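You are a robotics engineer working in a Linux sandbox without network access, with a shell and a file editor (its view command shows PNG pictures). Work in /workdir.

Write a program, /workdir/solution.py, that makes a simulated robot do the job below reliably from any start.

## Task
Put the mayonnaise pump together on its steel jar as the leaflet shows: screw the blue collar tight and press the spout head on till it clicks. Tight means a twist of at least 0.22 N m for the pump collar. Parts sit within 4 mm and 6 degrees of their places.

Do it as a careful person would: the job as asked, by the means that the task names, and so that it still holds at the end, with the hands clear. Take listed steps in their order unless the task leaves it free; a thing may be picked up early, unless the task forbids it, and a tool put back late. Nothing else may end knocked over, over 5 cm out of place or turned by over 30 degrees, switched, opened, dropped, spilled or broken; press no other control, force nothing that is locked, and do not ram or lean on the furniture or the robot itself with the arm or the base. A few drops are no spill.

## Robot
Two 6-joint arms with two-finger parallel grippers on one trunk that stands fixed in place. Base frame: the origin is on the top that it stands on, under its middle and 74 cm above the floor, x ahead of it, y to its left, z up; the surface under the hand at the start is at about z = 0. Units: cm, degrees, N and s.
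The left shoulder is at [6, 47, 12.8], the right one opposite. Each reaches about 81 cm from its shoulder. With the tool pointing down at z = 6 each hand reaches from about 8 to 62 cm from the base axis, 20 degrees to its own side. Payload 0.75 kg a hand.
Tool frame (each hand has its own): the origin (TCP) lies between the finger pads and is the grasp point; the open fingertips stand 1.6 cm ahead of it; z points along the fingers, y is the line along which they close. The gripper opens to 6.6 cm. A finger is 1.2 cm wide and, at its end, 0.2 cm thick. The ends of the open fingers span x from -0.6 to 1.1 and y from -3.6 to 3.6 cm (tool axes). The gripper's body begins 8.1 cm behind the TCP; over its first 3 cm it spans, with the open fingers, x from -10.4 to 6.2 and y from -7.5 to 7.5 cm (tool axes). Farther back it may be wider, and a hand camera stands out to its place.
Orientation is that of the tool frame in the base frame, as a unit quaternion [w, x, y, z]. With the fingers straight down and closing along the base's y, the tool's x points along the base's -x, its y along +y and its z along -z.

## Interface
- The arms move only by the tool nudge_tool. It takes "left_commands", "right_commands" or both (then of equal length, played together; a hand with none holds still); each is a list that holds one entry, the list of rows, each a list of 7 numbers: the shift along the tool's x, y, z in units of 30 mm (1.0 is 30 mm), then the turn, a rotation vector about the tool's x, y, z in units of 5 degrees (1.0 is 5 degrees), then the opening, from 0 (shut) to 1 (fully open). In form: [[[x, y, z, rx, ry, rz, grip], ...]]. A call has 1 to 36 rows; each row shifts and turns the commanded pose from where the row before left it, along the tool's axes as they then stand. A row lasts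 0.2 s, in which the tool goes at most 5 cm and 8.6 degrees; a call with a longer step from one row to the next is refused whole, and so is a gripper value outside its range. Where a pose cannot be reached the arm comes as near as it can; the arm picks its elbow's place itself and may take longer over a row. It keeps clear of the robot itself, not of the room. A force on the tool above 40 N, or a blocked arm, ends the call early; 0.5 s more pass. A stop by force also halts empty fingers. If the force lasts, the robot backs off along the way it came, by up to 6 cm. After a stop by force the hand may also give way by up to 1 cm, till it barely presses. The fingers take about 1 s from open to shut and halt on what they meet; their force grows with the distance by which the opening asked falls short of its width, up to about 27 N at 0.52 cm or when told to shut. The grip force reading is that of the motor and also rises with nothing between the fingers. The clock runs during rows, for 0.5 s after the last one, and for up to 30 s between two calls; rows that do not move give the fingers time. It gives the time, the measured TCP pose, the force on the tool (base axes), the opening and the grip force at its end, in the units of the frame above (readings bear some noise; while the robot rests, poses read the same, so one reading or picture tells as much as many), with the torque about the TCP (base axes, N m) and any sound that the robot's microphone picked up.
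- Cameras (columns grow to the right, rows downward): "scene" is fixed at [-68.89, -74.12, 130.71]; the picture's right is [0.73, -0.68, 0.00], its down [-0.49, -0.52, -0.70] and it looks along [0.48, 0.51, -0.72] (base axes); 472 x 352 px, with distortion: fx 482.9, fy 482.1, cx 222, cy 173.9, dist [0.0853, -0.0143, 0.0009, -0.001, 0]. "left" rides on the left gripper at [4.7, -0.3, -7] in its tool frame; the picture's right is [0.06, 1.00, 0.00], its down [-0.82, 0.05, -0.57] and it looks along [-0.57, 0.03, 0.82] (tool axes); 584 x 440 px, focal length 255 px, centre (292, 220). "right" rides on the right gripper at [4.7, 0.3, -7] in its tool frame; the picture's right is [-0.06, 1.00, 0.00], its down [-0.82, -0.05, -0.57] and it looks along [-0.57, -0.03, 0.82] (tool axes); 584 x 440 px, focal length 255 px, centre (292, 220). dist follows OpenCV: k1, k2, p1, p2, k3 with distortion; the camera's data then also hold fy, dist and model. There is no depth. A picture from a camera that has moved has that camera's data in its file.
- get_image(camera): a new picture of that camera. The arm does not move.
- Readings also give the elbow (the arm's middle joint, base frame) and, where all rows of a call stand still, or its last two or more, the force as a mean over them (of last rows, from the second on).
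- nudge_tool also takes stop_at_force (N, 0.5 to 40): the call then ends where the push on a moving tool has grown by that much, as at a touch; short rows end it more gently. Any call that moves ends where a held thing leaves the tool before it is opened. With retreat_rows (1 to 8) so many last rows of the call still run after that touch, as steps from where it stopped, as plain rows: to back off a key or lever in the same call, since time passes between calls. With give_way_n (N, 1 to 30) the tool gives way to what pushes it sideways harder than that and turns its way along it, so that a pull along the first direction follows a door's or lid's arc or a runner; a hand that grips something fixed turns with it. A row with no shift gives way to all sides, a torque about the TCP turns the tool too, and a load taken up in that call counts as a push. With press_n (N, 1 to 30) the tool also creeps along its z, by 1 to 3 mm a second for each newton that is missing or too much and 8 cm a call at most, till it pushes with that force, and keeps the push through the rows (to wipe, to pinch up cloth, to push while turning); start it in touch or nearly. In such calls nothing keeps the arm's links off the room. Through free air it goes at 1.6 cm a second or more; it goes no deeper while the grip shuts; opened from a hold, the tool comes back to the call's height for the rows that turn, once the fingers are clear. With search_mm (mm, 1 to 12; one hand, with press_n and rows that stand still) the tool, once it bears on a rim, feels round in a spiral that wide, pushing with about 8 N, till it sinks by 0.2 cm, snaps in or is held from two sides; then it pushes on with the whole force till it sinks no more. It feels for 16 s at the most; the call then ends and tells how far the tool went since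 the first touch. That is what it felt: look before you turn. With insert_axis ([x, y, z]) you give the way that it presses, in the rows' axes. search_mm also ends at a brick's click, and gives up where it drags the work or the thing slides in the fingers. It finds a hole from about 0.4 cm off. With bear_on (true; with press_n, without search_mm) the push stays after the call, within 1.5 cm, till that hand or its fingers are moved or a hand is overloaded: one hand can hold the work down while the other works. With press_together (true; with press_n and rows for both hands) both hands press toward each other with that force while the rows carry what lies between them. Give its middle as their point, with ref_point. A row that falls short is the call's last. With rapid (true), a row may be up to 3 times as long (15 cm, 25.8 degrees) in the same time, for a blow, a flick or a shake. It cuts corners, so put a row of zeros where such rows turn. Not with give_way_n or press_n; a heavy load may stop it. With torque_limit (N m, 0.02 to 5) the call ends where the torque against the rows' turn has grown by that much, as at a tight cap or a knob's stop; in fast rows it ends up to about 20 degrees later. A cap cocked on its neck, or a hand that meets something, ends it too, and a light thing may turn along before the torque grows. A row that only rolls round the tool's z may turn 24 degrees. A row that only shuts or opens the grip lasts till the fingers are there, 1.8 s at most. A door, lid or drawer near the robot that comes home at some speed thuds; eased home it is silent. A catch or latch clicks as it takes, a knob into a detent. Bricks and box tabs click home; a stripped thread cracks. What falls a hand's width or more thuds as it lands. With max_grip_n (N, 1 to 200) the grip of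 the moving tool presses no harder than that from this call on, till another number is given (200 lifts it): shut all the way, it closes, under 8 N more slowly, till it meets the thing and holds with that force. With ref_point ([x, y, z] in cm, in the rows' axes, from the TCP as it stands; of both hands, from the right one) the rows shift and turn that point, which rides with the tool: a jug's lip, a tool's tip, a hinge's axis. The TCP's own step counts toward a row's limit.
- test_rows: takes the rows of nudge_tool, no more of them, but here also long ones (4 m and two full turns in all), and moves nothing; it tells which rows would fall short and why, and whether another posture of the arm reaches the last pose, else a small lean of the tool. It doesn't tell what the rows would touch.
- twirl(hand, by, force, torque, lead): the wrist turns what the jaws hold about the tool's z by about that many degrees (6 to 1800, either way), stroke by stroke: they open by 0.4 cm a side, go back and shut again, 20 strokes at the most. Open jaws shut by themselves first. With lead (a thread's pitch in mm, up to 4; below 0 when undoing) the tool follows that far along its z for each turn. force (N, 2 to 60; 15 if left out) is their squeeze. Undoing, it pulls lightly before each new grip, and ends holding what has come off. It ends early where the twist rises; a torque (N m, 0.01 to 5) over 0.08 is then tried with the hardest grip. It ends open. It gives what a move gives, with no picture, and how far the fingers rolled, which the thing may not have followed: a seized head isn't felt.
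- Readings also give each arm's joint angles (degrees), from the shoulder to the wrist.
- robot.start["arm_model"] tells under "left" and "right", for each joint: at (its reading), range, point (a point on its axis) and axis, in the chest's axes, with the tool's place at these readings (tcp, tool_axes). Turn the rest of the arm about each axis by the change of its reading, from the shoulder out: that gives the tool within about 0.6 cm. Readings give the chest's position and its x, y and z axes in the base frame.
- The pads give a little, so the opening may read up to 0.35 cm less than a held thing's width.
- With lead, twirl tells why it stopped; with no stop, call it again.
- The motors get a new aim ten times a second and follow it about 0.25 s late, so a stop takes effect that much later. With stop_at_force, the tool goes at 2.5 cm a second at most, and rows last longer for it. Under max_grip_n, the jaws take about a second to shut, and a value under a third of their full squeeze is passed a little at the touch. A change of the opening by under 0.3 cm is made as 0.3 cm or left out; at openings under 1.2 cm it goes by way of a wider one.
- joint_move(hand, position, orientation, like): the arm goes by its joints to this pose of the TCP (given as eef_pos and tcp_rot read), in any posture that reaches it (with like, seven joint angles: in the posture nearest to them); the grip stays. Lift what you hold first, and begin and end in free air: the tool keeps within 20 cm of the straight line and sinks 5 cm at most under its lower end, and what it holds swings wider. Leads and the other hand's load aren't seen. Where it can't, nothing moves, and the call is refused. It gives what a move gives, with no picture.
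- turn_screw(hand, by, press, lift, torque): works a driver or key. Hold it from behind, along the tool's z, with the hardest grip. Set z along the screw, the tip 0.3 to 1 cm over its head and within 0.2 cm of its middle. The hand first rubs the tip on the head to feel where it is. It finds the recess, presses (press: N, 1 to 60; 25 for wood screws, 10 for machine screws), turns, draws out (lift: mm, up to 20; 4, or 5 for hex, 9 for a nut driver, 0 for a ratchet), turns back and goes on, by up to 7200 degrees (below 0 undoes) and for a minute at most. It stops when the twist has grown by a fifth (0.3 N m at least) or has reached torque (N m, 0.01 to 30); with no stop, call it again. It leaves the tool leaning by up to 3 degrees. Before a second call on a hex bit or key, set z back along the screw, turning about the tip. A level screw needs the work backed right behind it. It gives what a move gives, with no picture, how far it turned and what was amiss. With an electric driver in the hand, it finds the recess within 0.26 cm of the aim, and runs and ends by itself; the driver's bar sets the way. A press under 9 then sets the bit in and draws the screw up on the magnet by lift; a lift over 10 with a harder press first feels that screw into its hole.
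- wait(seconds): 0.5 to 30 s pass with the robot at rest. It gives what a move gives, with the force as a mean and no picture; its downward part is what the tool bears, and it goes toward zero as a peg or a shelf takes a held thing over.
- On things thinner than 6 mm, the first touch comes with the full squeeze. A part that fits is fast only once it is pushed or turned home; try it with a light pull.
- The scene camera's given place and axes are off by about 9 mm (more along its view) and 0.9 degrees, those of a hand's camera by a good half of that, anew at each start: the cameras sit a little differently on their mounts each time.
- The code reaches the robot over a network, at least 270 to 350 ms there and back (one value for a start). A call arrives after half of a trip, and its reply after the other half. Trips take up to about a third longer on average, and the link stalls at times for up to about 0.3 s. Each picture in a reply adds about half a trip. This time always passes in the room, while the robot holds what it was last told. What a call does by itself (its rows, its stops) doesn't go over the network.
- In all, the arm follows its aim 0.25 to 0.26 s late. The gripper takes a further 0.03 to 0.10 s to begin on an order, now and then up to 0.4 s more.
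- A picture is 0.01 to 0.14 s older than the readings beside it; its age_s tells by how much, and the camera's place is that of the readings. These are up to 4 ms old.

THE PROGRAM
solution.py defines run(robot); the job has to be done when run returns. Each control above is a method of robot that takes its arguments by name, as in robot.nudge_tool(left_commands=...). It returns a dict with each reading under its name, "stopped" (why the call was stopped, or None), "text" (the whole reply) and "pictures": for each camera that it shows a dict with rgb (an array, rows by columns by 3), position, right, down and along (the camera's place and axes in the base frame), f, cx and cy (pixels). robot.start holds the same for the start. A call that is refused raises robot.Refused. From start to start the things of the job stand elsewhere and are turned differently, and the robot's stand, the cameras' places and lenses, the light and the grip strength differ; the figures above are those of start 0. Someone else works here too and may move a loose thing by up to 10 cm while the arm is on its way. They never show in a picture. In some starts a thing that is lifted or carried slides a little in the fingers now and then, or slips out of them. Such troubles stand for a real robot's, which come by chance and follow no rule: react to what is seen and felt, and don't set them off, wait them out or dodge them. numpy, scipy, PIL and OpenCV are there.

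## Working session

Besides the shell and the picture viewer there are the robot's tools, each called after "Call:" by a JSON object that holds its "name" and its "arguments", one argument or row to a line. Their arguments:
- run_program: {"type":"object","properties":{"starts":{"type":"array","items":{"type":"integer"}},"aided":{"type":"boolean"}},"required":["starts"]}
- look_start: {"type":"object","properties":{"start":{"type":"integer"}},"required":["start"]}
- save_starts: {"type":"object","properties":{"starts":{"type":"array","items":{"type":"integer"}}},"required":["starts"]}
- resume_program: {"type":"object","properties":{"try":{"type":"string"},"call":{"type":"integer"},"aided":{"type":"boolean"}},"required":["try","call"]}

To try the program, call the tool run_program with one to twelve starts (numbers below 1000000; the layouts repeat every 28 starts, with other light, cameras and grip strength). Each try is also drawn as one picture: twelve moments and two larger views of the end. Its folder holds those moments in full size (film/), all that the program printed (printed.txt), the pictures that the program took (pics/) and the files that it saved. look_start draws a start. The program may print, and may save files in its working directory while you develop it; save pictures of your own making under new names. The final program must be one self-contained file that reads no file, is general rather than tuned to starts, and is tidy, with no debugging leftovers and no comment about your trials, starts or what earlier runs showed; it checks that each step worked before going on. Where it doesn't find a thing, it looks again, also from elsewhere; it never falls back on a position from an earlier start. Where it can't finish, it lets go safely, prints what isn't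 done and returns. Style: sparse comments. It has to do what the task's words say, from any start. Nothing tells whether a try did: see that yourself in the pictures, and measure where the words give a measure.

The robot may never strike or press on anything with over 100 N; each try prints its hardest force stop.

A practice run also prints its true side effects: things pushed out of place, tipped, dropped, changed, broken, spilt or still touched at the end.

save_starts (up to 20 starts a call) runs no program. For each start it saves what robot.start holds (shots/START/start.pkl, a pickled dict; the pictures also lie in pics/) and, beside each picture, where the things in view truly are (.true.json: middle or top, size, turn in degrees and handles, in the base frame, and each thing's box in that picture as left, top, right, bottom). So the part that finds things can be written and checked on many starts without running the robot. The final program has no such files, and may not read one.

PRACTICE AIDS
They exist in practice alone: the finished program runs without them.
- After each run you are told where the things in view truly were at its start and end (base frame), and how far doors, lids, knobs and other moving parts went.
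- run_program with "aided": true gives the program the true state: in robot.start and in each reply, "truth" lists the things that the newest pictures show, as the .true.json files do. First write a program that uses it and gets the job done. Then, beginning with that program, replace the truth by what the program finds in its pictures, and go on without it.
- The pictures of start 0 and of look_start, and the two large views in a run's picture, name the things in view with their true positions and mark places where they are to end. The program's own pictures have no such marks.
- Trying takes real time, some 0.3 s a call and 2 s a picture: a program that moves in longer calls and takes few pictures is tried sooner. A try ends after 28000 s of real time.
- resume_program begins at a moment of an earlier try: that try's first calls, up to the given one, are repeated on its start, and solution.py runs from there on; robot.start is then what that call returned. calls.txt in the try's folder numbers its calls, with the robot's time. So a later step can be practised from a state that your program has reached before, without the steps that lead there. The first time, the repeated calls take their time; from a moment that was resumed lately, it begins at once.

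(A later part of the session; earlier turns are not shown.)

View /workdir/tmp/m.png

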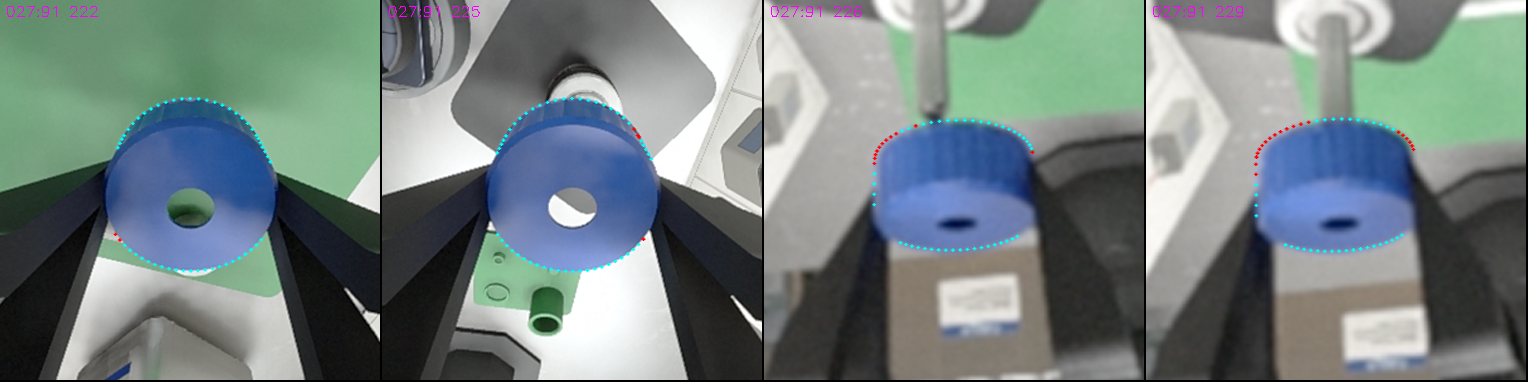

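```bash
cd /workdir && wc -l src/*.py && cat src/p7_job.py
```

```text
  152 src/p1_geom.py
   84 src/p2_arm.py
  141 src/p3_belief.py
  227 src/p4_shapes.py
  185 src/p5_sight.py
  249 src/p6_cell.py
  565 src/p7_job.py
 1603 total


# ---------------------------------------------------------------- the job

# grip: height on the part; width: the opening when it is held; tilt: the fingers' preferred lean;
# free, rims, release, rest: heights of the part's foot over its base's foot, at which it passes over
# everything, meets a rim, is let go and ends; opening: how far to let go; lean: how far it may lean in place.
Step = namedtuple("Step", "name base grip width tilt free rims release rest opening lean")
STEPS = [Step("lid", "jar", 2.45, 3.88, 15, 10.3, [10.3], 9.5, 9.5, 6.6, 2.5),
         Step("barrel", "lid", 11.1, 3.64, 20, 3.4, [3.4], -6.3, -7.1, 6.6, 4),
         Step("ball", "barrel", 0.8, 1.44, 20, 11.8, [11.8], 12.0, 2.0, 2.6, 0),
         Step("spring", "barrel", 4.0, 1.96, 20, 11.4, [11.4], 8.9, 4.9, 3.2, 0),
         Step("plunger", "barrel", 5.2, 1.05, 20, 11.4, [11.4], 9.9, 9.9, 3.2, 12),
         Step("collar", "lid", 1.15, 4.83, 0, 8.8, [7.0, 4.3], 3.25, 3.25, 6.6, 5),
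         Step("head", "lid", 1.15, 2.9, 0, 8.8, [8.8], 7.6, 7.6, 6.6, 6)]
SOCKETS = {"barrel": (3, 3, 0.8), "spring": (-3, 3, 0.8), "plunger": (3, -3.5, 0.8), "ball": (-3, -3.5, 1.6)}
PAD = np.array([0.25, 0, 0.8])
TIGHT_HEIGHT, TIGHT_TORQUE = 2.4, 0.34


class Job(Cell):
    def __init__(self, robot):
        super().__init__(robot)
        self.done, self.attempt, self.label_contrast = [], 0, 0
        self.label = self.bare_glint = None
        self.taken_at = self.taken_as = self.held_in_sight = None

    @property
    def root(self):
        """The part by which the growing pump is found."""
        return self.lid if "lid" in self.done else self.jar

    # ---- finding things

    def survey(self):
        for arm in self.arms:
            arm.move(pose([20, 24 * arm.sign, 30], facing(-50 * arm.sign, 0)))
        for arm, racks in ((self.left, (self.board, self.stand)), (self.right, (self.stand, self.board))):
            self.find_rack(arm, [rack for rack in racks if not rack.known])
            arm.park()
        self.find_root(np.array([16, 0, 0]))

    def find_rack(self, arm, racks):
        s = arm.sign
        for x, y, azimuth in ((14, 22.5, -60), (14, 22.5, -100), (22, 28, -60), (8, 28, -100), (22, 16, -60)):
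            middle = np.array([x, y * s, 0])
            arm.face(middle, azimuth * s, -22, 36)
            view = self.picture(arm)
            rack = next((rack for rack in racks if self.seek(view, rack, [pose(middle)], 12, 0.8)), None)
            if rack:
                break
        else:
            raise Trouble("a green rack was not found")
        for azimuth, tilt, distance in ((-110, -10, 32), (-10, 0, 30), (-60, 20, 30), (-60, -5, 26)):
            arm.face(rack.at, azimuth * s, tilt, distance)
            view = self.picture(arm)
        if rack is self.stand:
            self.read_stand(view)
        else:
            for name in ("lid", "collar", "head"):
                if not self.seek_loose(view, self.things[name], rack.at, 13):
                    self.things[name].value = rack.pose

    def read_stand(self, view):
        """Tells which way the stand is turned by the parts that stand in its sockets."""
        parts = [self.things[name] for name in SOCKETS if name not in self.done]
        saved, best = self.belief.save(), (-1, None)
        for turn in (0, 180):
            self.belief.restore(saved)
            self.stand.turn(turn)
            for part in parts:
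                part.reset(self.stand, pose(SOCKETS[part.name]), spread(0.3, 0, 0.06, 0.02))
            state = self.belief.save()
            best = max(best, (sum(view.fit(part)[1] for part in parts), state), key=lambda entry: entry[0])
        self.belief.restore(best[1])

    def seek_loose(self, view, thing, middle, radius):
        def supported():
            height, gap = self.ground(thing.at)
            return abs(thing.at[2] - height) < 0.3 or gap < 1

        levels = (9.5,) if thing is self.root is self.lid else (0, 0.8)
        places = [pose([*middle[:2], z]) for z in levels]
        least = 0.6 if thing.name == "head" else 0.7
        return self.seek(view, thing, places, radius, least, supported if len(levels) > 1 else lambda: True)

    def find_root(self, around):
        """Finds the jar, with whatever is on it by now, and has each free hand look at it."""
        root, self.label, self.label_contrast = self.root, None, 0
        free = [arm for arm in self.nearest(around) if not arm.held]
        for arm in self.arms:
            arm.park()
        self.find(root, around, free, 10.3)
        for arm in free:
            for azimuth, tilt in ((-75, 0), (-45, 15)):
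                arm.face(self.jar.point(8), azimuth * arm.sign, tilt, 26, 10)
                self.look_at_pump(arm)
            arm.park()

    def find(self, thing, around, arms, height=None):
        """Searches round a place from several sides, and takes a second look at what it finds."""
        height = thing.height / 2 if height is None else height
        middle = np.r_[around[:2], height]
        thing.known = False
        for turn, tilt, distance in ((0, -8, 28), (40, -8, 30), (-40, -8, 30), (0, 10, 24)):
            for arm in arms:
                arm.face(middle, arm.outward(middle) + turn, tilt, distance)
                if self.seek_loose(self.picture(arm), thing, middle, 12):
                    spot = np.r_[thing.at[:2], height]
                    arm.face(spot, arm.outward(spot) + (25 if turn <= 0 else -25), 10, 24)
                    if self.match(self.picture(arm), thing, min(0.65, thing.crisp)):
                        return
                    thing.known = False
                if len(arms) > 1:
                    arm.park()
        raise Trouble(f"the {thing.name} was not found")

    def find_again(self, part):
        """Looks for a part in its socket, if it has one, and then round the place where it was last seen."""
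        around = part.at
        if part.name in SOCKETS:
            arm = self.nearest(self.stand.at)[0]
            self.find_rack(arm, [self.stand])
            if self.match(self.picture(arm), part):
                return
        self.find(part, around, self.nearest(around)[:1])

    def look_at_pump(self, arm):
        """Fits what shows of the pump and of a part that is being brought to it."""
        view = self.picture(arm)
        found = self.track(view, self.root, spread(0, 3, 0.4, 0))
        if found:
            self.read_label(view)
            if "collar" in self.done:
                self.match(view, self.things["plunger"], 0.7)
                self.match(view, self.things["collar"], 0.7)
            elif "barrel" in self.done:
                self.match(view, self.things["barrel"], 0.7)
                if "plunger" in self.done:
                    self.track(view, self.things["plunger"], spread(4, 0, 0.05, 0), least=0.7)
        for holder in self.arms:
            if holder.held:
                self.look_at_held(view, holder)
        return found

    def look_at_held(self, view, arm):
        part = arm.held
        sigma = np.array([*np.radians([1, 7, 3 if part.symmetry else 1]), 0.3, 0.03, 0.3])
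        found = self.follow(view, part, sigma, arm.pose @ pose(PAD), 0.52)
        if view.hand is arm.hand:
            self.held_in_sight = found is not False

    def find_label(self):
        for azimuth, arm in product((-45, -90, -135, -10), self.arms):
            if self.label is None:
                self.other(arm).park()
                arm.face(self.jar.point(6), azimuth * arm.sign, 20, 28, 10)
                self.look_at_pump(arm)
        if self.label is None:
            raise Trouble("the jar's label was not found")

    def read_label(self, view):
        """Notes the azimuth of a side wall that shows the label's two dark stripes."""
        x, z = np.meshgrid(np.linspace(-2.6, 2.6, 14), np.arange(2, 9.2, 0.15))
        for turn in (0, 90, 180, 270):
            wall = self.jar.pose @ pose(rot=rot_z(turn))
            points = apply(wall, np.stack([0 * x + 5.55, x, z], -1))
            if unit(view.camera.at - points.mean((0, 1))) @ wall[:3, 0] < 0.2:
                continue
            if view.shows(points.reshape(-1, 3), self.jar).mean() > 0.8:
                red = np.log(np.median(view.colours(view.project(points))[..., 0], 1) + 5)
                dips = (red[:-10] + red[10:]) / 2 - red[5:-5]
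                contrast = np.minimum(dips[:-22], dips[22:]).max()
                if contrast > max(self.label_contrast, 0.15):
                    self.label, self.label_contrast = yaw_of(wall), contrast

    # ---- taking a part

    def seat(self, arm, step, in_hand):
        """A function from the part's height over its base to the tool pose that holds it there."""
        base = self.things[step.base]
        if step.name == "head":
            turn = 90 * round((self.label + 90 - yaw_of(base.pose)) / 90)
        else:
            turn = wrap(arm.outward(base.at) - bearing(base.pose @ inverse(in_hand())))
            turn = 90 * round(turn / 90) if step.name == "lid" else turn

        def goal(z):
            aside = np.zeros(2)
            if step.name in ("collar", "head"):
                stem = apply(inverse(base.pose), self.things["plunger"].point(6))
                aside = stem[:2] * np.clip((z - 4.8) / 2, 0, 1)
            return base.pose @ pose([*aside, z], rot_z(turn)) @ inverse(in_hand())
        return goal

    def choose_grasp(self, step):
        """The hand, and its pose in the part's frame, that best suit both taking and fitting the part."""
        part, options = self.things[step.name], []
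        for rank, arm in enumerate(self.nearest(part.at)):
            for azimuth in range(0, 360, 10):
                if step.name == "head" and abs(wrap(azimuth - 90, 180)) > 30:
                    continue
                for tilt in range(0, 36, 5):
                    rot = facing(azimuth, tilt)
                    grasp = pose([0, 0, step.grip] - rot @ PAD, rot)
                    askew = abs(wrap(bearing(part.pose @ grasp) - arm.outward(part.at)))
                    options.append((3 * rank + abs(tilt - step.tilt) / 8 + (askew / 45) ** 2, arm, grasp))
        for _, arm, grasp in sorted(options, key=lambda option: option[0]):
            goal = self.seat(arm, step, lambda: inverse(grasp))
            taking = [shifted(part.pose @ grasp, z * EZ) for z in (0, 2, 4)]
            if min(arm.margin(tool) for tool in (*taking, goal(step.free + 3), goal(step.release))) > 6:
                arm.hand.open_to(6.6)
                room = arm.clearance(taking, ignore=(part, self.other(arm).hand, self.board, self.stand))
                arm.hand.open_to(arm.motors.opening)
                if room > 0.4:
                    return arm, grasp
        raise Trouble(f"the {step.name} is out of reach")

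    def grip(self, step):
        part = self.things[step.name]
        if not part.known:
            self.find_again(part)
        arm, grasp = self.choose_grasp(step)
        self.make_way(arm, [shifted(part.pose @ grasp, z * EZ) for z in (4, 10)])
        arrived = arm.travel(shifted(part.pose @ grasp, 4 * EZ), 6.6)
        for height in (0.3, 0):
            if not self.follow(self.picture(arm), part, spread(1, 4 if part.symmetry else 0, 0.4, 0.05)):
                part.known = False
                self.back_off(arm, f"the {step.name} is not where it was")
            if arrived and height:
                arrived = not arm.move(shifted(part.pose @ grasp, height * EZ), speed=1)["stopped"]
            if not (arrived and arm.home_in(part.pose @ grasp, PAD)):
                self.back_off(arm, f"the hand did not get to the {step.name}")
        arm.set_fingers(0)
        if abs(arm.motors.opening - step.width) > 0.3:
            self.back_off(arm, f"the {step.name} was not gripped well")
        part.attach(arm.tool)
        arm.held, self.taken_at, self.taken_as = part, arm.pose, part.value
        part.loosen(spread(1, 1 if part.symmetry else 0, 0.07, 0.05), pose(part.point(step.grip)))
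        self.look_at_held(self.picture(arm), arm)
        return arm

    def lift(self, arm, step):
        part = arm.held
        arm.move(shifted(arm.pose, (8 if step.name == "barrel" else 4.5) * EZ), speed=0.8)
        self.check_held(arm, step)
        part.loosen(spread(1, 1 if part.symmetry else 0, 0.05, 0.05), pose(part.point(step.grip)))
        self.look_at_held(self.picture(arm), arm)
        self.check_hold(arm, step)

    def back_off(self, arm, why):
        self.withdraw(arm, 6.6)
        raise Setback(why)

    def check_held(self, arm, step):
        if arm.motors.opening < step.width - 0.6:
            part, arm.held = arm.held, None
            part.attach(None)
            part.known = False
            arm.set_fingers(6.6)
            raise Setback(f"the {step.name} slipped out of the fingers")

    def check_hold(self, arm, step):
        """Puts a flat-footed part back for a new grip if it has slid far in the fingers."""
        slide = inverse(self.taken_as) @ arm.held.value
        far = lean_of(slide) > 12 or norm(apply(slide, [0, 0, step.grip]) - step.grip * EZ) > 0.75
        if step.name not in SOCKETS and (far or not self.held_in_sight):
            self.put_back(arm)
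            raise Setback(f"the {step.name} slid in the fingers")

    def put_back(self, arm):
        """Sets a part down where it was taken; the head on an arc round its spout's tip, which may hang down."""
        part, foot = arm.held, self.taken_at @ self.taken_as
        angles = np.radians([65, 52, 40, 30, 21, 14, 9.5])
        for spout in (-foot[:3, 1] * (part.name == "head"), np.zeros(3)):
            way = [shifted(self.taken_at, 8 * (1 - np.cos(a)) * spout + (8 * np.sin(a) - 1.15) * EZ) for a in angles]
            if arm.clearance(way[:3], arm.hand.skin()) > 1:
                break
        arm.move(arm.within_reach(shifted(arm.pose, 4 * EZ)), speed=1)
        arm.travel(shifted(way[0], 2 * EZ), room=6)
        for goal in way:
            arm.move(goal, speed=0.6, free=goal is way[0])
            if arm.pose[2, 3] > goal[2, 3] + 0.7:
                break
        arm.held = None
        part.reset(None, foot, spread(0.3, 5 if part.symmetry else 0, 0.4, 0.1))
        self.board.loosen(spread(0, 1.5, 0.3, 0))
        self.withdraw(arm, arm.motors.opening + 1.5)

    def withdraw(self, arm, opening):
        """Opens the fingers so far, or as far as there is room, and takes the hand up and away."""
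        arm.relax()
        arm.set_fingers(min(opening, 6.6))
        if arm.motors.opening < min(opening, 6.6) - 0.35:
            arm.set_fingers(arm.motors.opening - 0.35)
        arm.move(shifted(arm.pose, 4 * EZ), speed=1)
        arm.set_fingers(6.6)

    # ---- fitting a part

    def height_of(self, step):
        return apply(inverse(self.things[step.base].pose), self.things[step.name].at)[2]

    def line_up(self, arm, step, thorough):
        """Brings the held part to just over its place, as both cameras see it."""
        part, base, other = arm.held, self.things[step.base], self.other(arm)
        for _ in range(4):
            goal = self.seat(arm, step, lambda: part.value)
            if arm.margin(goal(step.free + 1)) < 1:
                if step.name in SOCKETS:
                    raise Trouble("the jar is out of reach")
                self.put_back(arm)
                raise Setback(f"the jar is out of reach with this grip on the {step.name}")
            spot = base.point(max(step.free, 6 * (base is self.lid)) + 1)
            other.face(spot, other.outward(spot), 35, 28, 8)
            arrived = arm.travel(arm.within_reach(goal(step.free + 2.5)))
            if self.look_together(arm, step) and arrived:
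                if thorough:
                    other.face(spot, other.outward(spot) + 40 * other.sign, 30, 28, 8)
                    self.look_at_pump(other)
                arm.move(goal(step.free + 0.8), speed=1)
                if self.look_together(arm, step):
                    arm.home_in(goal(step.free + 0.3), part.value[:3, 3], 0.06)
                    return goal
            arm.move(arm.within_reach(shifted(arm.pose, 3 * EZ)), speed=1)
            self.find_root(self.root.at)
        raise Trouble(f"the {step.name} could not be lined up with the jar")

    def look_together(self, arm, step):
        """Both hands look at the held part over the pump. False if the pump is not there."""
        part = arm.held
        self.check_held(arm, step)
        part.loosen(spread(0.5, 0.5 if part.symmetry else 0, 0.03, 0.03), pose(part.point(step.grip)))
        seen = self.look_at_pump(arm), self.look_at_pump(self.other(arm))
        self.check_held(arm, step)
        self.check_hold(arm, step)
        return any(seen) or False not in seen

    def lower(self, arm, step, goal):
        """Lets the part down into its place, centring it over each rim. False if it is held up on the way."""
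        for rim_height, end in zip(step.rims, [z + 0.4 for z in step.rims[1:]] + [step.release]):
            if rim_height < step.free:
                arm.move(goal(rim_height + 0.4), speed=0.5)
                arm.home_in(goal(rim_height + 0.4), arm.held.value[:3, 3], 0.06)
            for z in [z for z in rim_height - np.array([0.4, 0.9, 1.6, 2.8, 4.5, 7]) if z > end + 0.3] + [end]:
                arm.move(goal(z), speed=0.5, free=False)
                self.check_held(arm, step)
                if self.height_of(step) > z + 0.6:
                    return False
        if step.release > step.rest:
            return True
        for beyond in (0.3, 0.6):
            arm.move(goal(step.rest - beyond), speed=0.5, free=False)
            if self.height_of(step) < step.rest + 0.15:
                break
        return self.height_of(step) < step.rest + 0.35

    def press(self, arm, step, goal):
        """Pushes the head down its stem till it clicks, keeping it level as the arm yields."""
        snaps, righting = self.snaps, np.zeros(3)
        for z in np.arange(min(step.free - 0.4, self.height_of(step)), step.rest - 3, -0.4):
            arm.move(pose(goal(z)[:3, 3], exp_rot(righting) @ goal(z)[:3, :3]), speed=0.4, free=False)
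            righting = (righting + 0.8 * log_rot(goal(z)[:3, :3] @ arm.pose[:3, :3].T)).clip(-0.07, 0.07)
            self.check_held(arm, step)
            if self.snaps > snaps or self.height_of(step) < step.rest + 0.1:
                return True
            if self.height_of(step) > step.free - 0.2 and z < step.free - 0.9 or arm.motors.force[2] > 32:
                break
        return False

    def let_go(self, arm, step):
        part, base = arm.held, self.things[step.base]
        arm.held = None
        turn = yaw_of(inverse(base.pose) @ part.pose)
        if step.name == "lid":
            turn = 90 * round(turn / 90)
        part.reset(base, pose([0, 0, step.rest], rot_z(turn)), spread(0.3, 1.5 if part.symmetry else 0, 0.05, 0.04))
        if step.name == "plunger":
            part.loosen(spread(1.5, 0, 0, 0))
        self.root.loosen(spread(0, 0.7, 0.08, 0))
        self.withdraw(arm, step.opening)

    def inspect(self, arm, step):
        """Checks that the part that was let go sits in its place."""
        part = self.things[step.name]
        if step.name in ("ball", "spring"):
            seen = seated = any(self.lies_in_barrel(step, turn) for turn in (0, 40, -40))
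        else:
            seen = False
            for viewer in (arm, self.other(arm)):
                view = self.picture(viewer)
                self.track(view, self.root, spread(0, 3, 0.4, 0))
                seen = self.follow(view, part, spread(4, 3 if part.symmetry else 0, 0.2, 0.4)) or seen
            place = inverse(self.things[step.base].pose) @ part.pose
            seated = abs(place[2, 3] - step.rest) < 0.35 and lean_of(place) < step.lean
            if step.name == "head":
                askew = max(lean_of(place), abs(wrap(yaw_of(place), 90)))
                seated = seated and askew < (2.5 if self.attempt < 3 else 5)
        if not seen:
            part.known = False
        if not (seen and seated):
            raise Setback(f"the {step.name} does not sit in its place")

    def look_down_barrel(self, turn):
        """A view from straight over the barrel, or None."""
        barrel = self.things["barrel"]
        for _ in range(3):
            top = barrel.point(barrel.height)
            for arm, more in product(self.nearest(top), (0, -40, 40, -80, 80)):
                goal = arm.viewpoint(top, arm.outward(top) + turn + more, -10, 13, 25)
                if arm.margin(goal) > 7 and arm.clearance([goal], ignore=[self.other(arm).hand]) > 2:
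                    break
            else:
                return None
            self.make_way(arm, [goal])
            arm.travel(goal)
            view = self.picture(arm)
            if not self.track(view, self.lid, spread(0, 3, 0.4, 0)):
                self.find_root(self.lid.at)
            elif self.match(view, barrel) and norm(apply(inverse(barrel.pose), view.camera.at)[:2]) < 0.7:
                return view

    def lies_in_barrel(self, step, turn):
        """From above, the ball shows lighter than its seat, and the spring makes the bore glint."""
        view = self.look_down_barrel(turn)
        if not view:
            return False
        middle, seat, coil = (view.rings(self.things["barrel"], z, np.linspace(inner, outer, 5))
                              for z, inner, outer in ((3.2, 0.1, 0.5), (2.9, 0.95, 1.15), (9.8, 0.8, 1.1)))
        glint = abs(np.diff(coil)).mean()
        if step.name == "spring":
            return glint > 1.6 * self.bare_glint
        self.bare_glint = glint
        return np.median(middle) > 1.1 * np.median(seat)

    def bring(self, arm, step):
        self.lift(arm, step)
        for attempt in range(4):
            goal = self.line_up(arm, step, attempt > 0 or step.name == "lid")
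            if (self.press if step.name == "head" else self.lower)(arm, step, goal):
                return
            arm.move(goal(step.free + 1.5), speed=0.8, free=False)
            arm.held.loosen(spread(3, 2 if arm.held.symmetry else 0, 0.1, 0.2), arm.pose @ pose(PAD))
        raise Trouble(f"the {step.name} does not go into its place")

    def fit(self, step):
        part = self.things[step.name]
        if step.name == "head":
            self.find_label()
        on_stem = step.name == "head" and part.parent is self.lid
        arm = self.grip(step)
        if on_stem and self.height_of(step) > 5:
            self.press(arm, step, self.seat(arm, step, lambda: part.value))
        else:
            self.bring(arm, step)
        self.let_go(arm, step)
        self.inspect(arm, step)
        self.done.append(step.name)
        if step.name == "lid":
            self.lid.attach(None)
            self.jar.attach(self.lid)

    # ---- the collar

    def screw(self, step):
        collar = self.things["collar"]
        arm, other = self.nearest(collar.at)
        if norm(other.tool.at - collar.at) < 14:
            other.park()
        other.face(self.lid.point(4), other.outward(collar.at), 42, 32, 5)
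        if not arm.travel(pose(collar.point(step.grip + PAD[2] + 4), facing(arm.outward(collar.at), 0)), 6.6):
            raise Setback("the hand did not get to the collar")
        for stroke in range(8):
            self.grip_collar(arm, step, 1 + (stroke == 0))
            tight = self.turn_collar(arm)
            arm.relax()
            arm.set_fingers(6.4)
            collar.loosen(spread(0, 0, 0.02, 0.25))
            self.lid.loosen(spread(0, 2, 0.1, 0))
            self.look_at_pump(other)
            if tight:
                break
        arm.move(shifted(arm.pose, 7 * EZ), speed=1)
        self.look_at_pump(arm)
        if not tight or self.height_of(step) > TIGHT_HEIGHT + 0.3:
            raise Trouble("the collar is not screwed down tight")
        self.done.append("thread")

    def grip_collar(self, arm, step, looks):
        collar = self.things["collar"]

        def grasp():
            return pose(collar.point(step.grip + PAD[2]), facing(arm.outward(collar.at) + 160, 0))
        arm.roll(-160 - arm.motors.q[5])
        for _ in range(looks):
            if self.look_at_pump(arm) is False and not self.look_at_pump(self.other(arm)):
                arm.move(shifted(arm.pose, 7 * EZ), speed=1)
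                self.find_root(self.lid.at)
                raise Setback("the jar is not where it was")
            arm.move(grasp(), speed=1)
        arm.home_in(grasp())
        arm.set_fingers(0)
        if abs(arm.motors.opening - step.width) > 0.35:
            self.back_off(arm, "the collar was not gripped well")

    def turn_collar(self, arm):
        """One stroke. True once the collar stands up to the tightening torque."""
        motors, idle = arm.motors, [0.13, 0.13]
        while motors.q[5] < 150:
            if not arm.roll(min(80, 160 - motors.q[5]), 0.35, 6, torque_limit=0.2)["stopped"]:
                idle.append(motors.torque[2])
                continue
            arm.move(shifted(arm.pose, -0.5 * EZ), free=False)
            firm = 0
            for _ in range(15):
                if motors.q[5] > 168:
                    break
                motors.send([motors.aim @ pose(rot=rot_z(1.5 if firm == 0 else 0))] * 2, 0)
                firm = firm + 1 if motors.torque[2] > np.median(idle) + TIGHT_TORQUE else 0
                if firm == 2:
                    return True
            if motors.torque[2] > np.median(idle) + TIGHT_TORQUE / 2:
                break
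        return False

    # ---- the whole

    def persist(self, action, step):
        for self.attempt in range(6):
            try:
                return action(step)
            except Setback as setback:
                print(f"{setback}; trying again")
        raise Trouble(f"every attempt with the {step.name} failed")

    def assemble(self):
        self.survey()
        for step in STEPS:
            self.persist(self.fit, step)
            if step.name == "collar":
                self.persist(self.screw, step)

    def clear_off(self):
        """Sets down whatever is held and takes the hands away."""
        for arm in sorted(self.arms, key=lambda arm: -arm.tool.at[2]):
            if arm.held:
                self.put_back(arm)
            elif arm.motors.opening < 6:
                arm.set_fingers(6.6)
            arm.park()

    def left_to_do(self):
        todo = [f"fit the {step.name}" for step in STEPS if step.name not in self.done]
        return todo + ["screw the collar tight"] * ("thread" not in self.done)


def run(robot):
    job = Job(robot)
    for stage in (job.assemble, job.clear_off):
        try:
            stage()
        except (Trouble, robot.Refused) as trouble:
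            print(f"stopped: {trouble}")
    todo = job.left_to_do()
    print("not done: " + ", ".join(todo) if todo else "the pump is assembled")
```

```bash
cd /workdir && cat src/p6_cell.py src/p2_arm.py
```

```text
# ---------------------------------------------------------------- arms

class Arm:
    """Moves one hand in terms of where it truly is."""

    def __init__(self, cell, side):
        self.cell, self.side = cell, side
        self.sign = 1 if side == "left" else -1
        self.motors = Motors(cell.robot, side, cell.note)
        self.chain = self.motors.chain
        self.tool = Tool(cell.belief, self.chain, self.motors.q)
        self.hand = Hand(cell.belief, side, self.tool)
        self.held = None

    @property
    def pose(self):
        return self.tool.pose

    def note(self, reply):
        self.motors.read(reply)
        self.tool.moved(self.motors.q)
        self.hand.open_to(self.motors.opening)

    def outward(self, point):
        return heading(point - self.chain.shoulder)

    def margin(self, tool):
        return self.chain.margin(self.tool.motor_angles(tool))

    def within_reach(self, tool):
        """Draws a pose toward the shoulder till elbow and wrist are off their ends."""
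        inward = unit((self.chain.shoulder - tool[:3, 3]) * [1, 1, 0])
        while (self.chain.shoulder - tool[:3, 3]) @ inward > 20:
            q = self.tool.motor_angles(tool)
            if q[2] > Chain.LOW[2] + 6 and q[4] < Chain.HIGH[4] - 3:
                break
            tool = shifted(tool, 0.5 * inward)
        return tool

    def way(self, start, goal, shares):
        """Tool poses on the straight line, turning as the joints would."""
        first, last = self.chain.solve(start), self.chain.solve(goal)
        return [pose(start[:3, 3] + s * (goal - start)[:3, 3], self.chain.forward(first + s * (last - first))[:3, :3])
                for s in shares]

    def move(self, *goals, speed=3.0, opening=None, **options):
        """Goes straight from goal to goal at so many cm a row, easing in and out."""
        start, path = self.pose, []
        for goal in goals:
            turn = np.degrees(norm(log_rot(start[:3, :3].T @ goal[:3, :3])))
            turn = max(turn, abs(self.chain.solve(goal) - self.chain.solve(start)).max())
            rows = int(np.ceil(1.5 * max(norm((goal - start)[:3, 3]) / speed, turn / 6, 0.1)))
            shares = np.arange(1, rows + 1) / rows
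            path += self.way(start, goal, shares ** 2 * (3 - 2 * shares))
            start = goal
        grip = None if opening is None else opening / self.motors.FULL
        return self.motors.follow([self.tool.motor_angles(tool) for tool in path], grip, **options)

    def home_in(self, goal, point=(0, 0, 0), level=0.07, height=0.2, tries=10):
        """Brings a point of the tool frame to where the goal pose has it."""
        for _ in range(tries):
            miss = apply(goal, point) - apply(self.pose, point)
            if norm(miss[:2]) < level and abs(miss[2]) < height:
                return True
            coarse = norm(miss[:2]) > 0.4 or abs(miss[2]) > height
            if (self.move(goal, speed=1) if coarse else self.motors.trim(point, 0.7 * miss))["stopped"]:
                break
        return norm(apply(goal, point) - apply(self.pose, point)) < 0.4

    def set_fingers(self, opening):
        self.motors.send([self.motors.aim] * 3, opening / self.motors.FULL)

    def outline(self):
        """Points on the hand and on what it holds, in the tool frame."""
        parts = [self.hand.skin()]
        if self.held:
            parts.append(apply(self.held.value, self.held.skin()))
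        return np.concatenate(parts)

    def clearance(self, tools, points=None, ignore=()):
        """The least gap to the table and the things; the robot keeps 2 cm more from itself."""
        points = self.outline() if points is None else points
        points = np.concatenate([apply(tool, points) for tool in tools])
        own = self.cell.trunk + [self.cell.other(self).hand]
        return min(points[:, 2].min(), *(thing.distance(points).min() - 2 * (thing in own)
                                         for thing in self.cell.solid_things()
                                         if not thing.rides_on(self.tool) and thing not in ignore))

    def route(self, goal, room):
        """The corners of a way to a pose: up as far as things ask, across, and down. None if there is no way."""
        start, points, routes = self.pose, self.outline(), []
        room = min(room, self.clearance([start, goal], points) - 0.2)
        for rise in range(0, 24, 3):
            height = max(start[2, 3], goal[2, 3]) + rise
            corners = [self.within_reach(shifted(end, (height - end[2, 3]) * EZ)) if height > end[2, 3] + 0.5 else end
                       for end in (start, goal)]
            legs = zip([start, *corners], [*corners, goal], (4, 16, 4))
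            gap = self.clearance([tool for a, b, n in legs for tool in self.way(a, b, np.linspace(0, 1, n))], points)
            if gap > min(room, 0) - 0.3:
                routes.append((min(gap, room) - 0.05 * rise, [c for c in corners if c is not start and c is not goal]))
            if gap >= room or height > 33:
                break
        return max(routes, key=lambda route: route[0])[1] if routes else None

    def travel(self, goal, opening=None, room=2.0, insist=True):
        """Goes to a pose, sending the other hand off if it bars the way. False if it does not get there."""
        corners = self.route(goal, room)
        if corners is None and insist:
            self.cell.other(self).park(insist=False)
            corners = self.route(goal, room)
        if corners is None or self.move(*corners, goal, opening=opening)["stopped"]:
            return False
        if norm((goal - self.pose)[:3, 3]) > 1:
            self.move(goal, speed=1.5)
        return norm((goal - self.pose)[:3, 3]) < 1

    def park(self, insist=True):
        self.travel(pose([19, 27 * self.sign, 26], facing(-55 * self.sign, 0)), None if self.held else 6.6, insist=insist)

    def relax(self):
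        self.move(self.pose, free=False)

    def roll(self, by, down=0.0, step=8, **options):
        """Turns the tool about its own axis, aiming somewhat lower than it stands."""
        q, rows = self.motors.q, int(np.ceil(abs(by) / step))
        sink = self.tool.motor_angles(shifted(self.pose, -down * EZ)) - q
        path = [q + np.r_[sink[:5] * min(1, k / 2), by * k / rows] for k in range(1, rows + 1)]
        return self.motors.follow(path, free=False, **options)

    def viewpoint(self, target, azimuth, tilt, distance, raised):
        """The tool pose that shows a point so many degrees above the picture's middle."""
        rot = facing(azimuth, tilt)
        sight = rot @ rot_y(raised - 35)[:, 2]
        return pose(target - distance * sight - rot @ self.hand.camera.value[:3, 3], rot)

    def face(self, target, azimuth, tilt, distance, raised=14):
        """Goes to the nearest such viewpoint that is within reach and clear of everything."""
        changes = sorted(product(range(-60, 61, 10), range(-20, 31, 10), (0, -3, 3, -6, 6, 10)),
                         key=lambda c: (c[0] / 20) ** 2 + (c[1] / 10) ** 2 + (c[2] / 4) ** 2)
        points = self.outline()
        for turn, lean, back in changes:
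            goal = self.viewpoint(target, azimuth + turn, tilt + lean, distance + back, raised)
            if self.margin(goal) > 7 and self.clearance([goal], points) > 2.5:
                if norm((goal - self.pose)[:3, 3]) > 2 or self.motors.opening < 6:
                    self.travel(goal, None if self.held else 6.6)
                return


class Cell:
    """The robot, the things and what is believed about them."""

    AGREE, RANGE = 0.6, 45

    def __init__(self, robot):
        self.robot, self.belief = robot, Belief()
        self.arms = self.left, self.right = Arm(self, "left"), Arm(self, "right")
        self.things, self.trunk = catalogue(self.belief), trunk(self.belief)
        self.board, self.stand, self.jar, self.lid = (self.things[n] for n in ("board", "stand", "jar", "lid"))
        self.reply, self.snaps = robot.start, 0

    def note(self, reply):
        self.reply = reply
        self.snaps += any(sound in str(reply.get("heard")) for sound in ("snap", "click"))
        for arm in self.arms:
            arm.note(reply)

    def other(self, arm):
        return self.right if arm is self.left else self.left

    def nearest(self, point):
        return sorted(self.arms, key=lambda arm: norm(point - arm.chain.shoulder))

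    def make_way(self, arm, tools):
        """Parks the other hand if it is near one of these poses."""
        if arm.clearance(tools, ignore=[*self.things.values(), *self.trunk]) < 3:
            self.other(arm).park()

    def solid_things(self):
        return [thing for thing in self.things.values() if thing.known] + self.trunk + [arm.hand for arm in self.arms]

    def picture(self, arm):
        """A new view, in which the fingers and the two green racks pin down where the camera is."""
        view = View(self.robot.get_image(camera=arm.side)["pictures"][arm.side], arm.hand, self.solid_things)
        if not arm.held and arm.motors.opening > 2:
            self.match(view, arm.hand)
        view.mask_fingers()
        for rack in sorted((self.board, self.stand), key=lambda rack: norm(rack.at - arm.tool.at)):
            if rack.known and norm(rack.at - view.camera.at) < self.RANGE:
                self.match(view, rack, 0.7, reaches=(6, 4, 3, 2, 2))
        return view

    def match(self, view, thing, least=AGREE, **options):
        """Fits a thing where it is expected. None: too little of it shows; False: it is not there."""
        saved = self.belief.save()
        share, count = view.fit(thing, **options)
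        if share >= least and count >= 12:
            return True
        self.belief.restore(saved)
        return False if len(view.samples(thing).seen) >= 20 else None

    def track(self, view, thing, sigma, about=None, least=AGREE, **options):
        """Like match, for a thing that may have shifted by about sigma."""
        saved = self.belief.save()
        share, count = view.fit(thing, **options)
        calm = self.belief.save()
        if share < thing.crisp:
            self.belief.restore(saved)
            thing.loosen(sigma, about)
            if self.match(view, thing, max(self.AGREE, share + 0.15), reaches=(6, 4, 3, 2, 2), **options):
                return True
        found = share >= min(least, thing.crisp) and count >= 12
        self.belief.restore(calm if found else saved)
        return found or (False if len(view.samples(thing).seen) >= 20 else None)

    def follow(self, view, part, *args):
        """Tracks a part. The head's round cap fits at any turn, so from above its spout is tracked apart."""
        found = self.track(view, part, *args)
        if found and part.name == "head" and unit(view.camera.at - part.at)[2] > 0.75:
            self.track(view, part, spread(0, 8, 0, 0), which=slice(-1, None))
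        return found

    def ground(self, point):
        """The height of the surface under a point, and how far the point is from a step in it."""
        gaps = [rack.solids[0].level_distance(apply(inverse(rack.pose), point))
                for rack in (self.board, self.stand) if rack.known]
        gap = min(gaps, default=99)
        return 0.8 * (gap < 0), abs(gap)

    def seek(self, view, thing, places, radius, least=0.7, allowed=lambda: True):
        """Looks for a thing anywhere within a radius of some poses, turned in any way about the vertical."""
        saved, before = self.belief.save(), (thing.parent, thing.known)
        turns = np.arange(0, thing.symmetry, 4 if thing.symmetry < 360 else 6) if thing.symmetry else [0]
        thing.reset(None, places[0], spread(0.05, 5 if thing.symmetry else 0, 2, 0.03))
        blank, best = self.belief.save(), (0, None)
        for place in places:
            self.belief.restore(blank)
            for placed in view.candidates(thing, place, radius, turns):
                self.belief.restore(blank)
                thing.value = placed
                share, count = view.fit(thing, (7, 5, 4, 3, 2, 2), sweep=False)
                whole = len(view.samples(thing, thing.pose).seen)
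                if share >= least and count >= 0.4 * whole and share * count / whole > best[0] and allowed():
                    best = share * count / whole, self.belief.save()
        self.belief.restore(best[1] or saved)
        if not best[1]:
            thing.parent, thing.known = before
        return bool(best[1])


# ---------------------------------------------------------------- motors

class Motors:
    """Drives one arm in terms of its motor angles and makes up for the joints' friction."""

    FULL = 6.6
    DROOP = np.array([1.6, 2.2, 3.6, 2.6, 2.6, 2.6])

    def __init__(self, robot, side, on_reply):
        self.robot, self.side, self.on_reply = robot, side, on_reply
        self.chain = Chain(robot.start["arm_model"][side], np.array(robot.start["chest position"]))
        self.read(robot.start)
        self.grip = min(1.0, self.opening / self.FULL)
        self.rebase()

    def read(self, reply):
        key = self.side + "_"
        self.q = self.chain.solve(pose(reply[key + "eef_pos"], quat_rot(reply[key + "tcp_rot"])))
        self.opening = reply[key + "opening"]
        self.force = np.array(reply.get(key + "mean force", reply[key + "ft_force"]))
        self.torque = np.array(reply[key + "torque"])

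    def rebase(self):
        self.aim = self.chain.forward(self.q)
        self.bias = np.zeros(6)

    def band(self, q):
        """How far each joint's aim has to lead it before it moves."""
        out = norm((self.chain.links(q)[2][3] - self.chain.shoulder)[:2])
        return np.array([0.27, np.clip(0.014 * out - 0.02, 0.25, 0.7), 0.47, 0.08, 0.08, 0.2])

    def send(self, aims, grip, **options):
        """Plays commanded tool poses, one a row, or more rows where a step is too long for one."""
        rows, self.grip = [], grip
        for aim in aims:
            step = inverse(self.aim) @ aim
            turn, shift = log_rot(step[:3, :3]), step[:3, 3]
            count = 1 + int(max(norm(shift) / 4.8, np.degrees(norm(turn)) / 8.4))
            for k in range(count):
                along = exp_rot(-turn * k / count) @ shift / count
                rows.append([float(v) for v in (*along / 3, *np.degrees(turn) / count / 5, grip)])
            self.aim = aim
        for k in range(0, len(rows), 36):
            reply = self.robot.nudge_tool(**{self.side + "_commands": [rows[k:k + 36]]}, **options)
            self.on_reply(reply)
            if reply["stopped"]:
                self.rebase()
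                break
            if f"{self.side} hand out of reach" in reply["text"]:
                self.aim = self.chain.forward(self.q + self.bias)
                return {**reply, "stopped": "out of reach"}
        return reply

    def follow(self, path, grip=None, free=True, **options):
        """Leads the joints along a list of motor angles, one entry a row."""
        grip = self.grip if grip is None else grip
        path = np.array(path)
        band, last, way, leads = self.band(path[-1]), self.q.copy(), np.zeros(6), []
        for q in path:
            moving = abs(q - last) > 0.025
            way = np.where(moving, np.sign(q - last), way)
            last = np.where(moving, q, last)
            leads.append(q + self.bias + way * band)
        before, lead = self.q, leads[-1]
        leads += [lead, lead - way * band * np.array([0.7, 0.7, 0.7, 0, 0, 0.7])]
        reply = self.send([self.chain.forward(q) for q in leads], grip, **options)
        if free and not reply["stopped"]:
            lag = lead - self.q
            went = (way * (self.q - before) > 0.04) | (len(path) > 3) & (way != 0)
            bound = np.clip(self.bias, lag - band + 0.1 * (way > 0), lag + band - 0.1 * (way < 0))
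            bias = np.where(went, lag - way * band, bound)
            if (abs(bias) < self.DROOP + 1).all():
                self.bias = self.bias + (0.6 if len(path) < 4 else 1) * (bias.clip(-self.DROOP, self.DROOP) - self.bias)
        return reply

    def trim(self, point, by):
        """Shifts a point of the tool frame sideways by the wrist, whose friction is least."""
        tool, axes, points = self.chain.links(self.q)
        moves = np.radians(np.cross(axes, apply(tool, point) - points))[3:5, :2]
        turn = np.linalg.solve(moves @ moves.T + 0.003 * np.eye(2), moves @ by[:2])
        aim = self.chain.forward(self.chain.solve(self.aim) + np.r_[0, 0, 0, turn, 0])
        return self.send([aim] * 2, self.grip)
```

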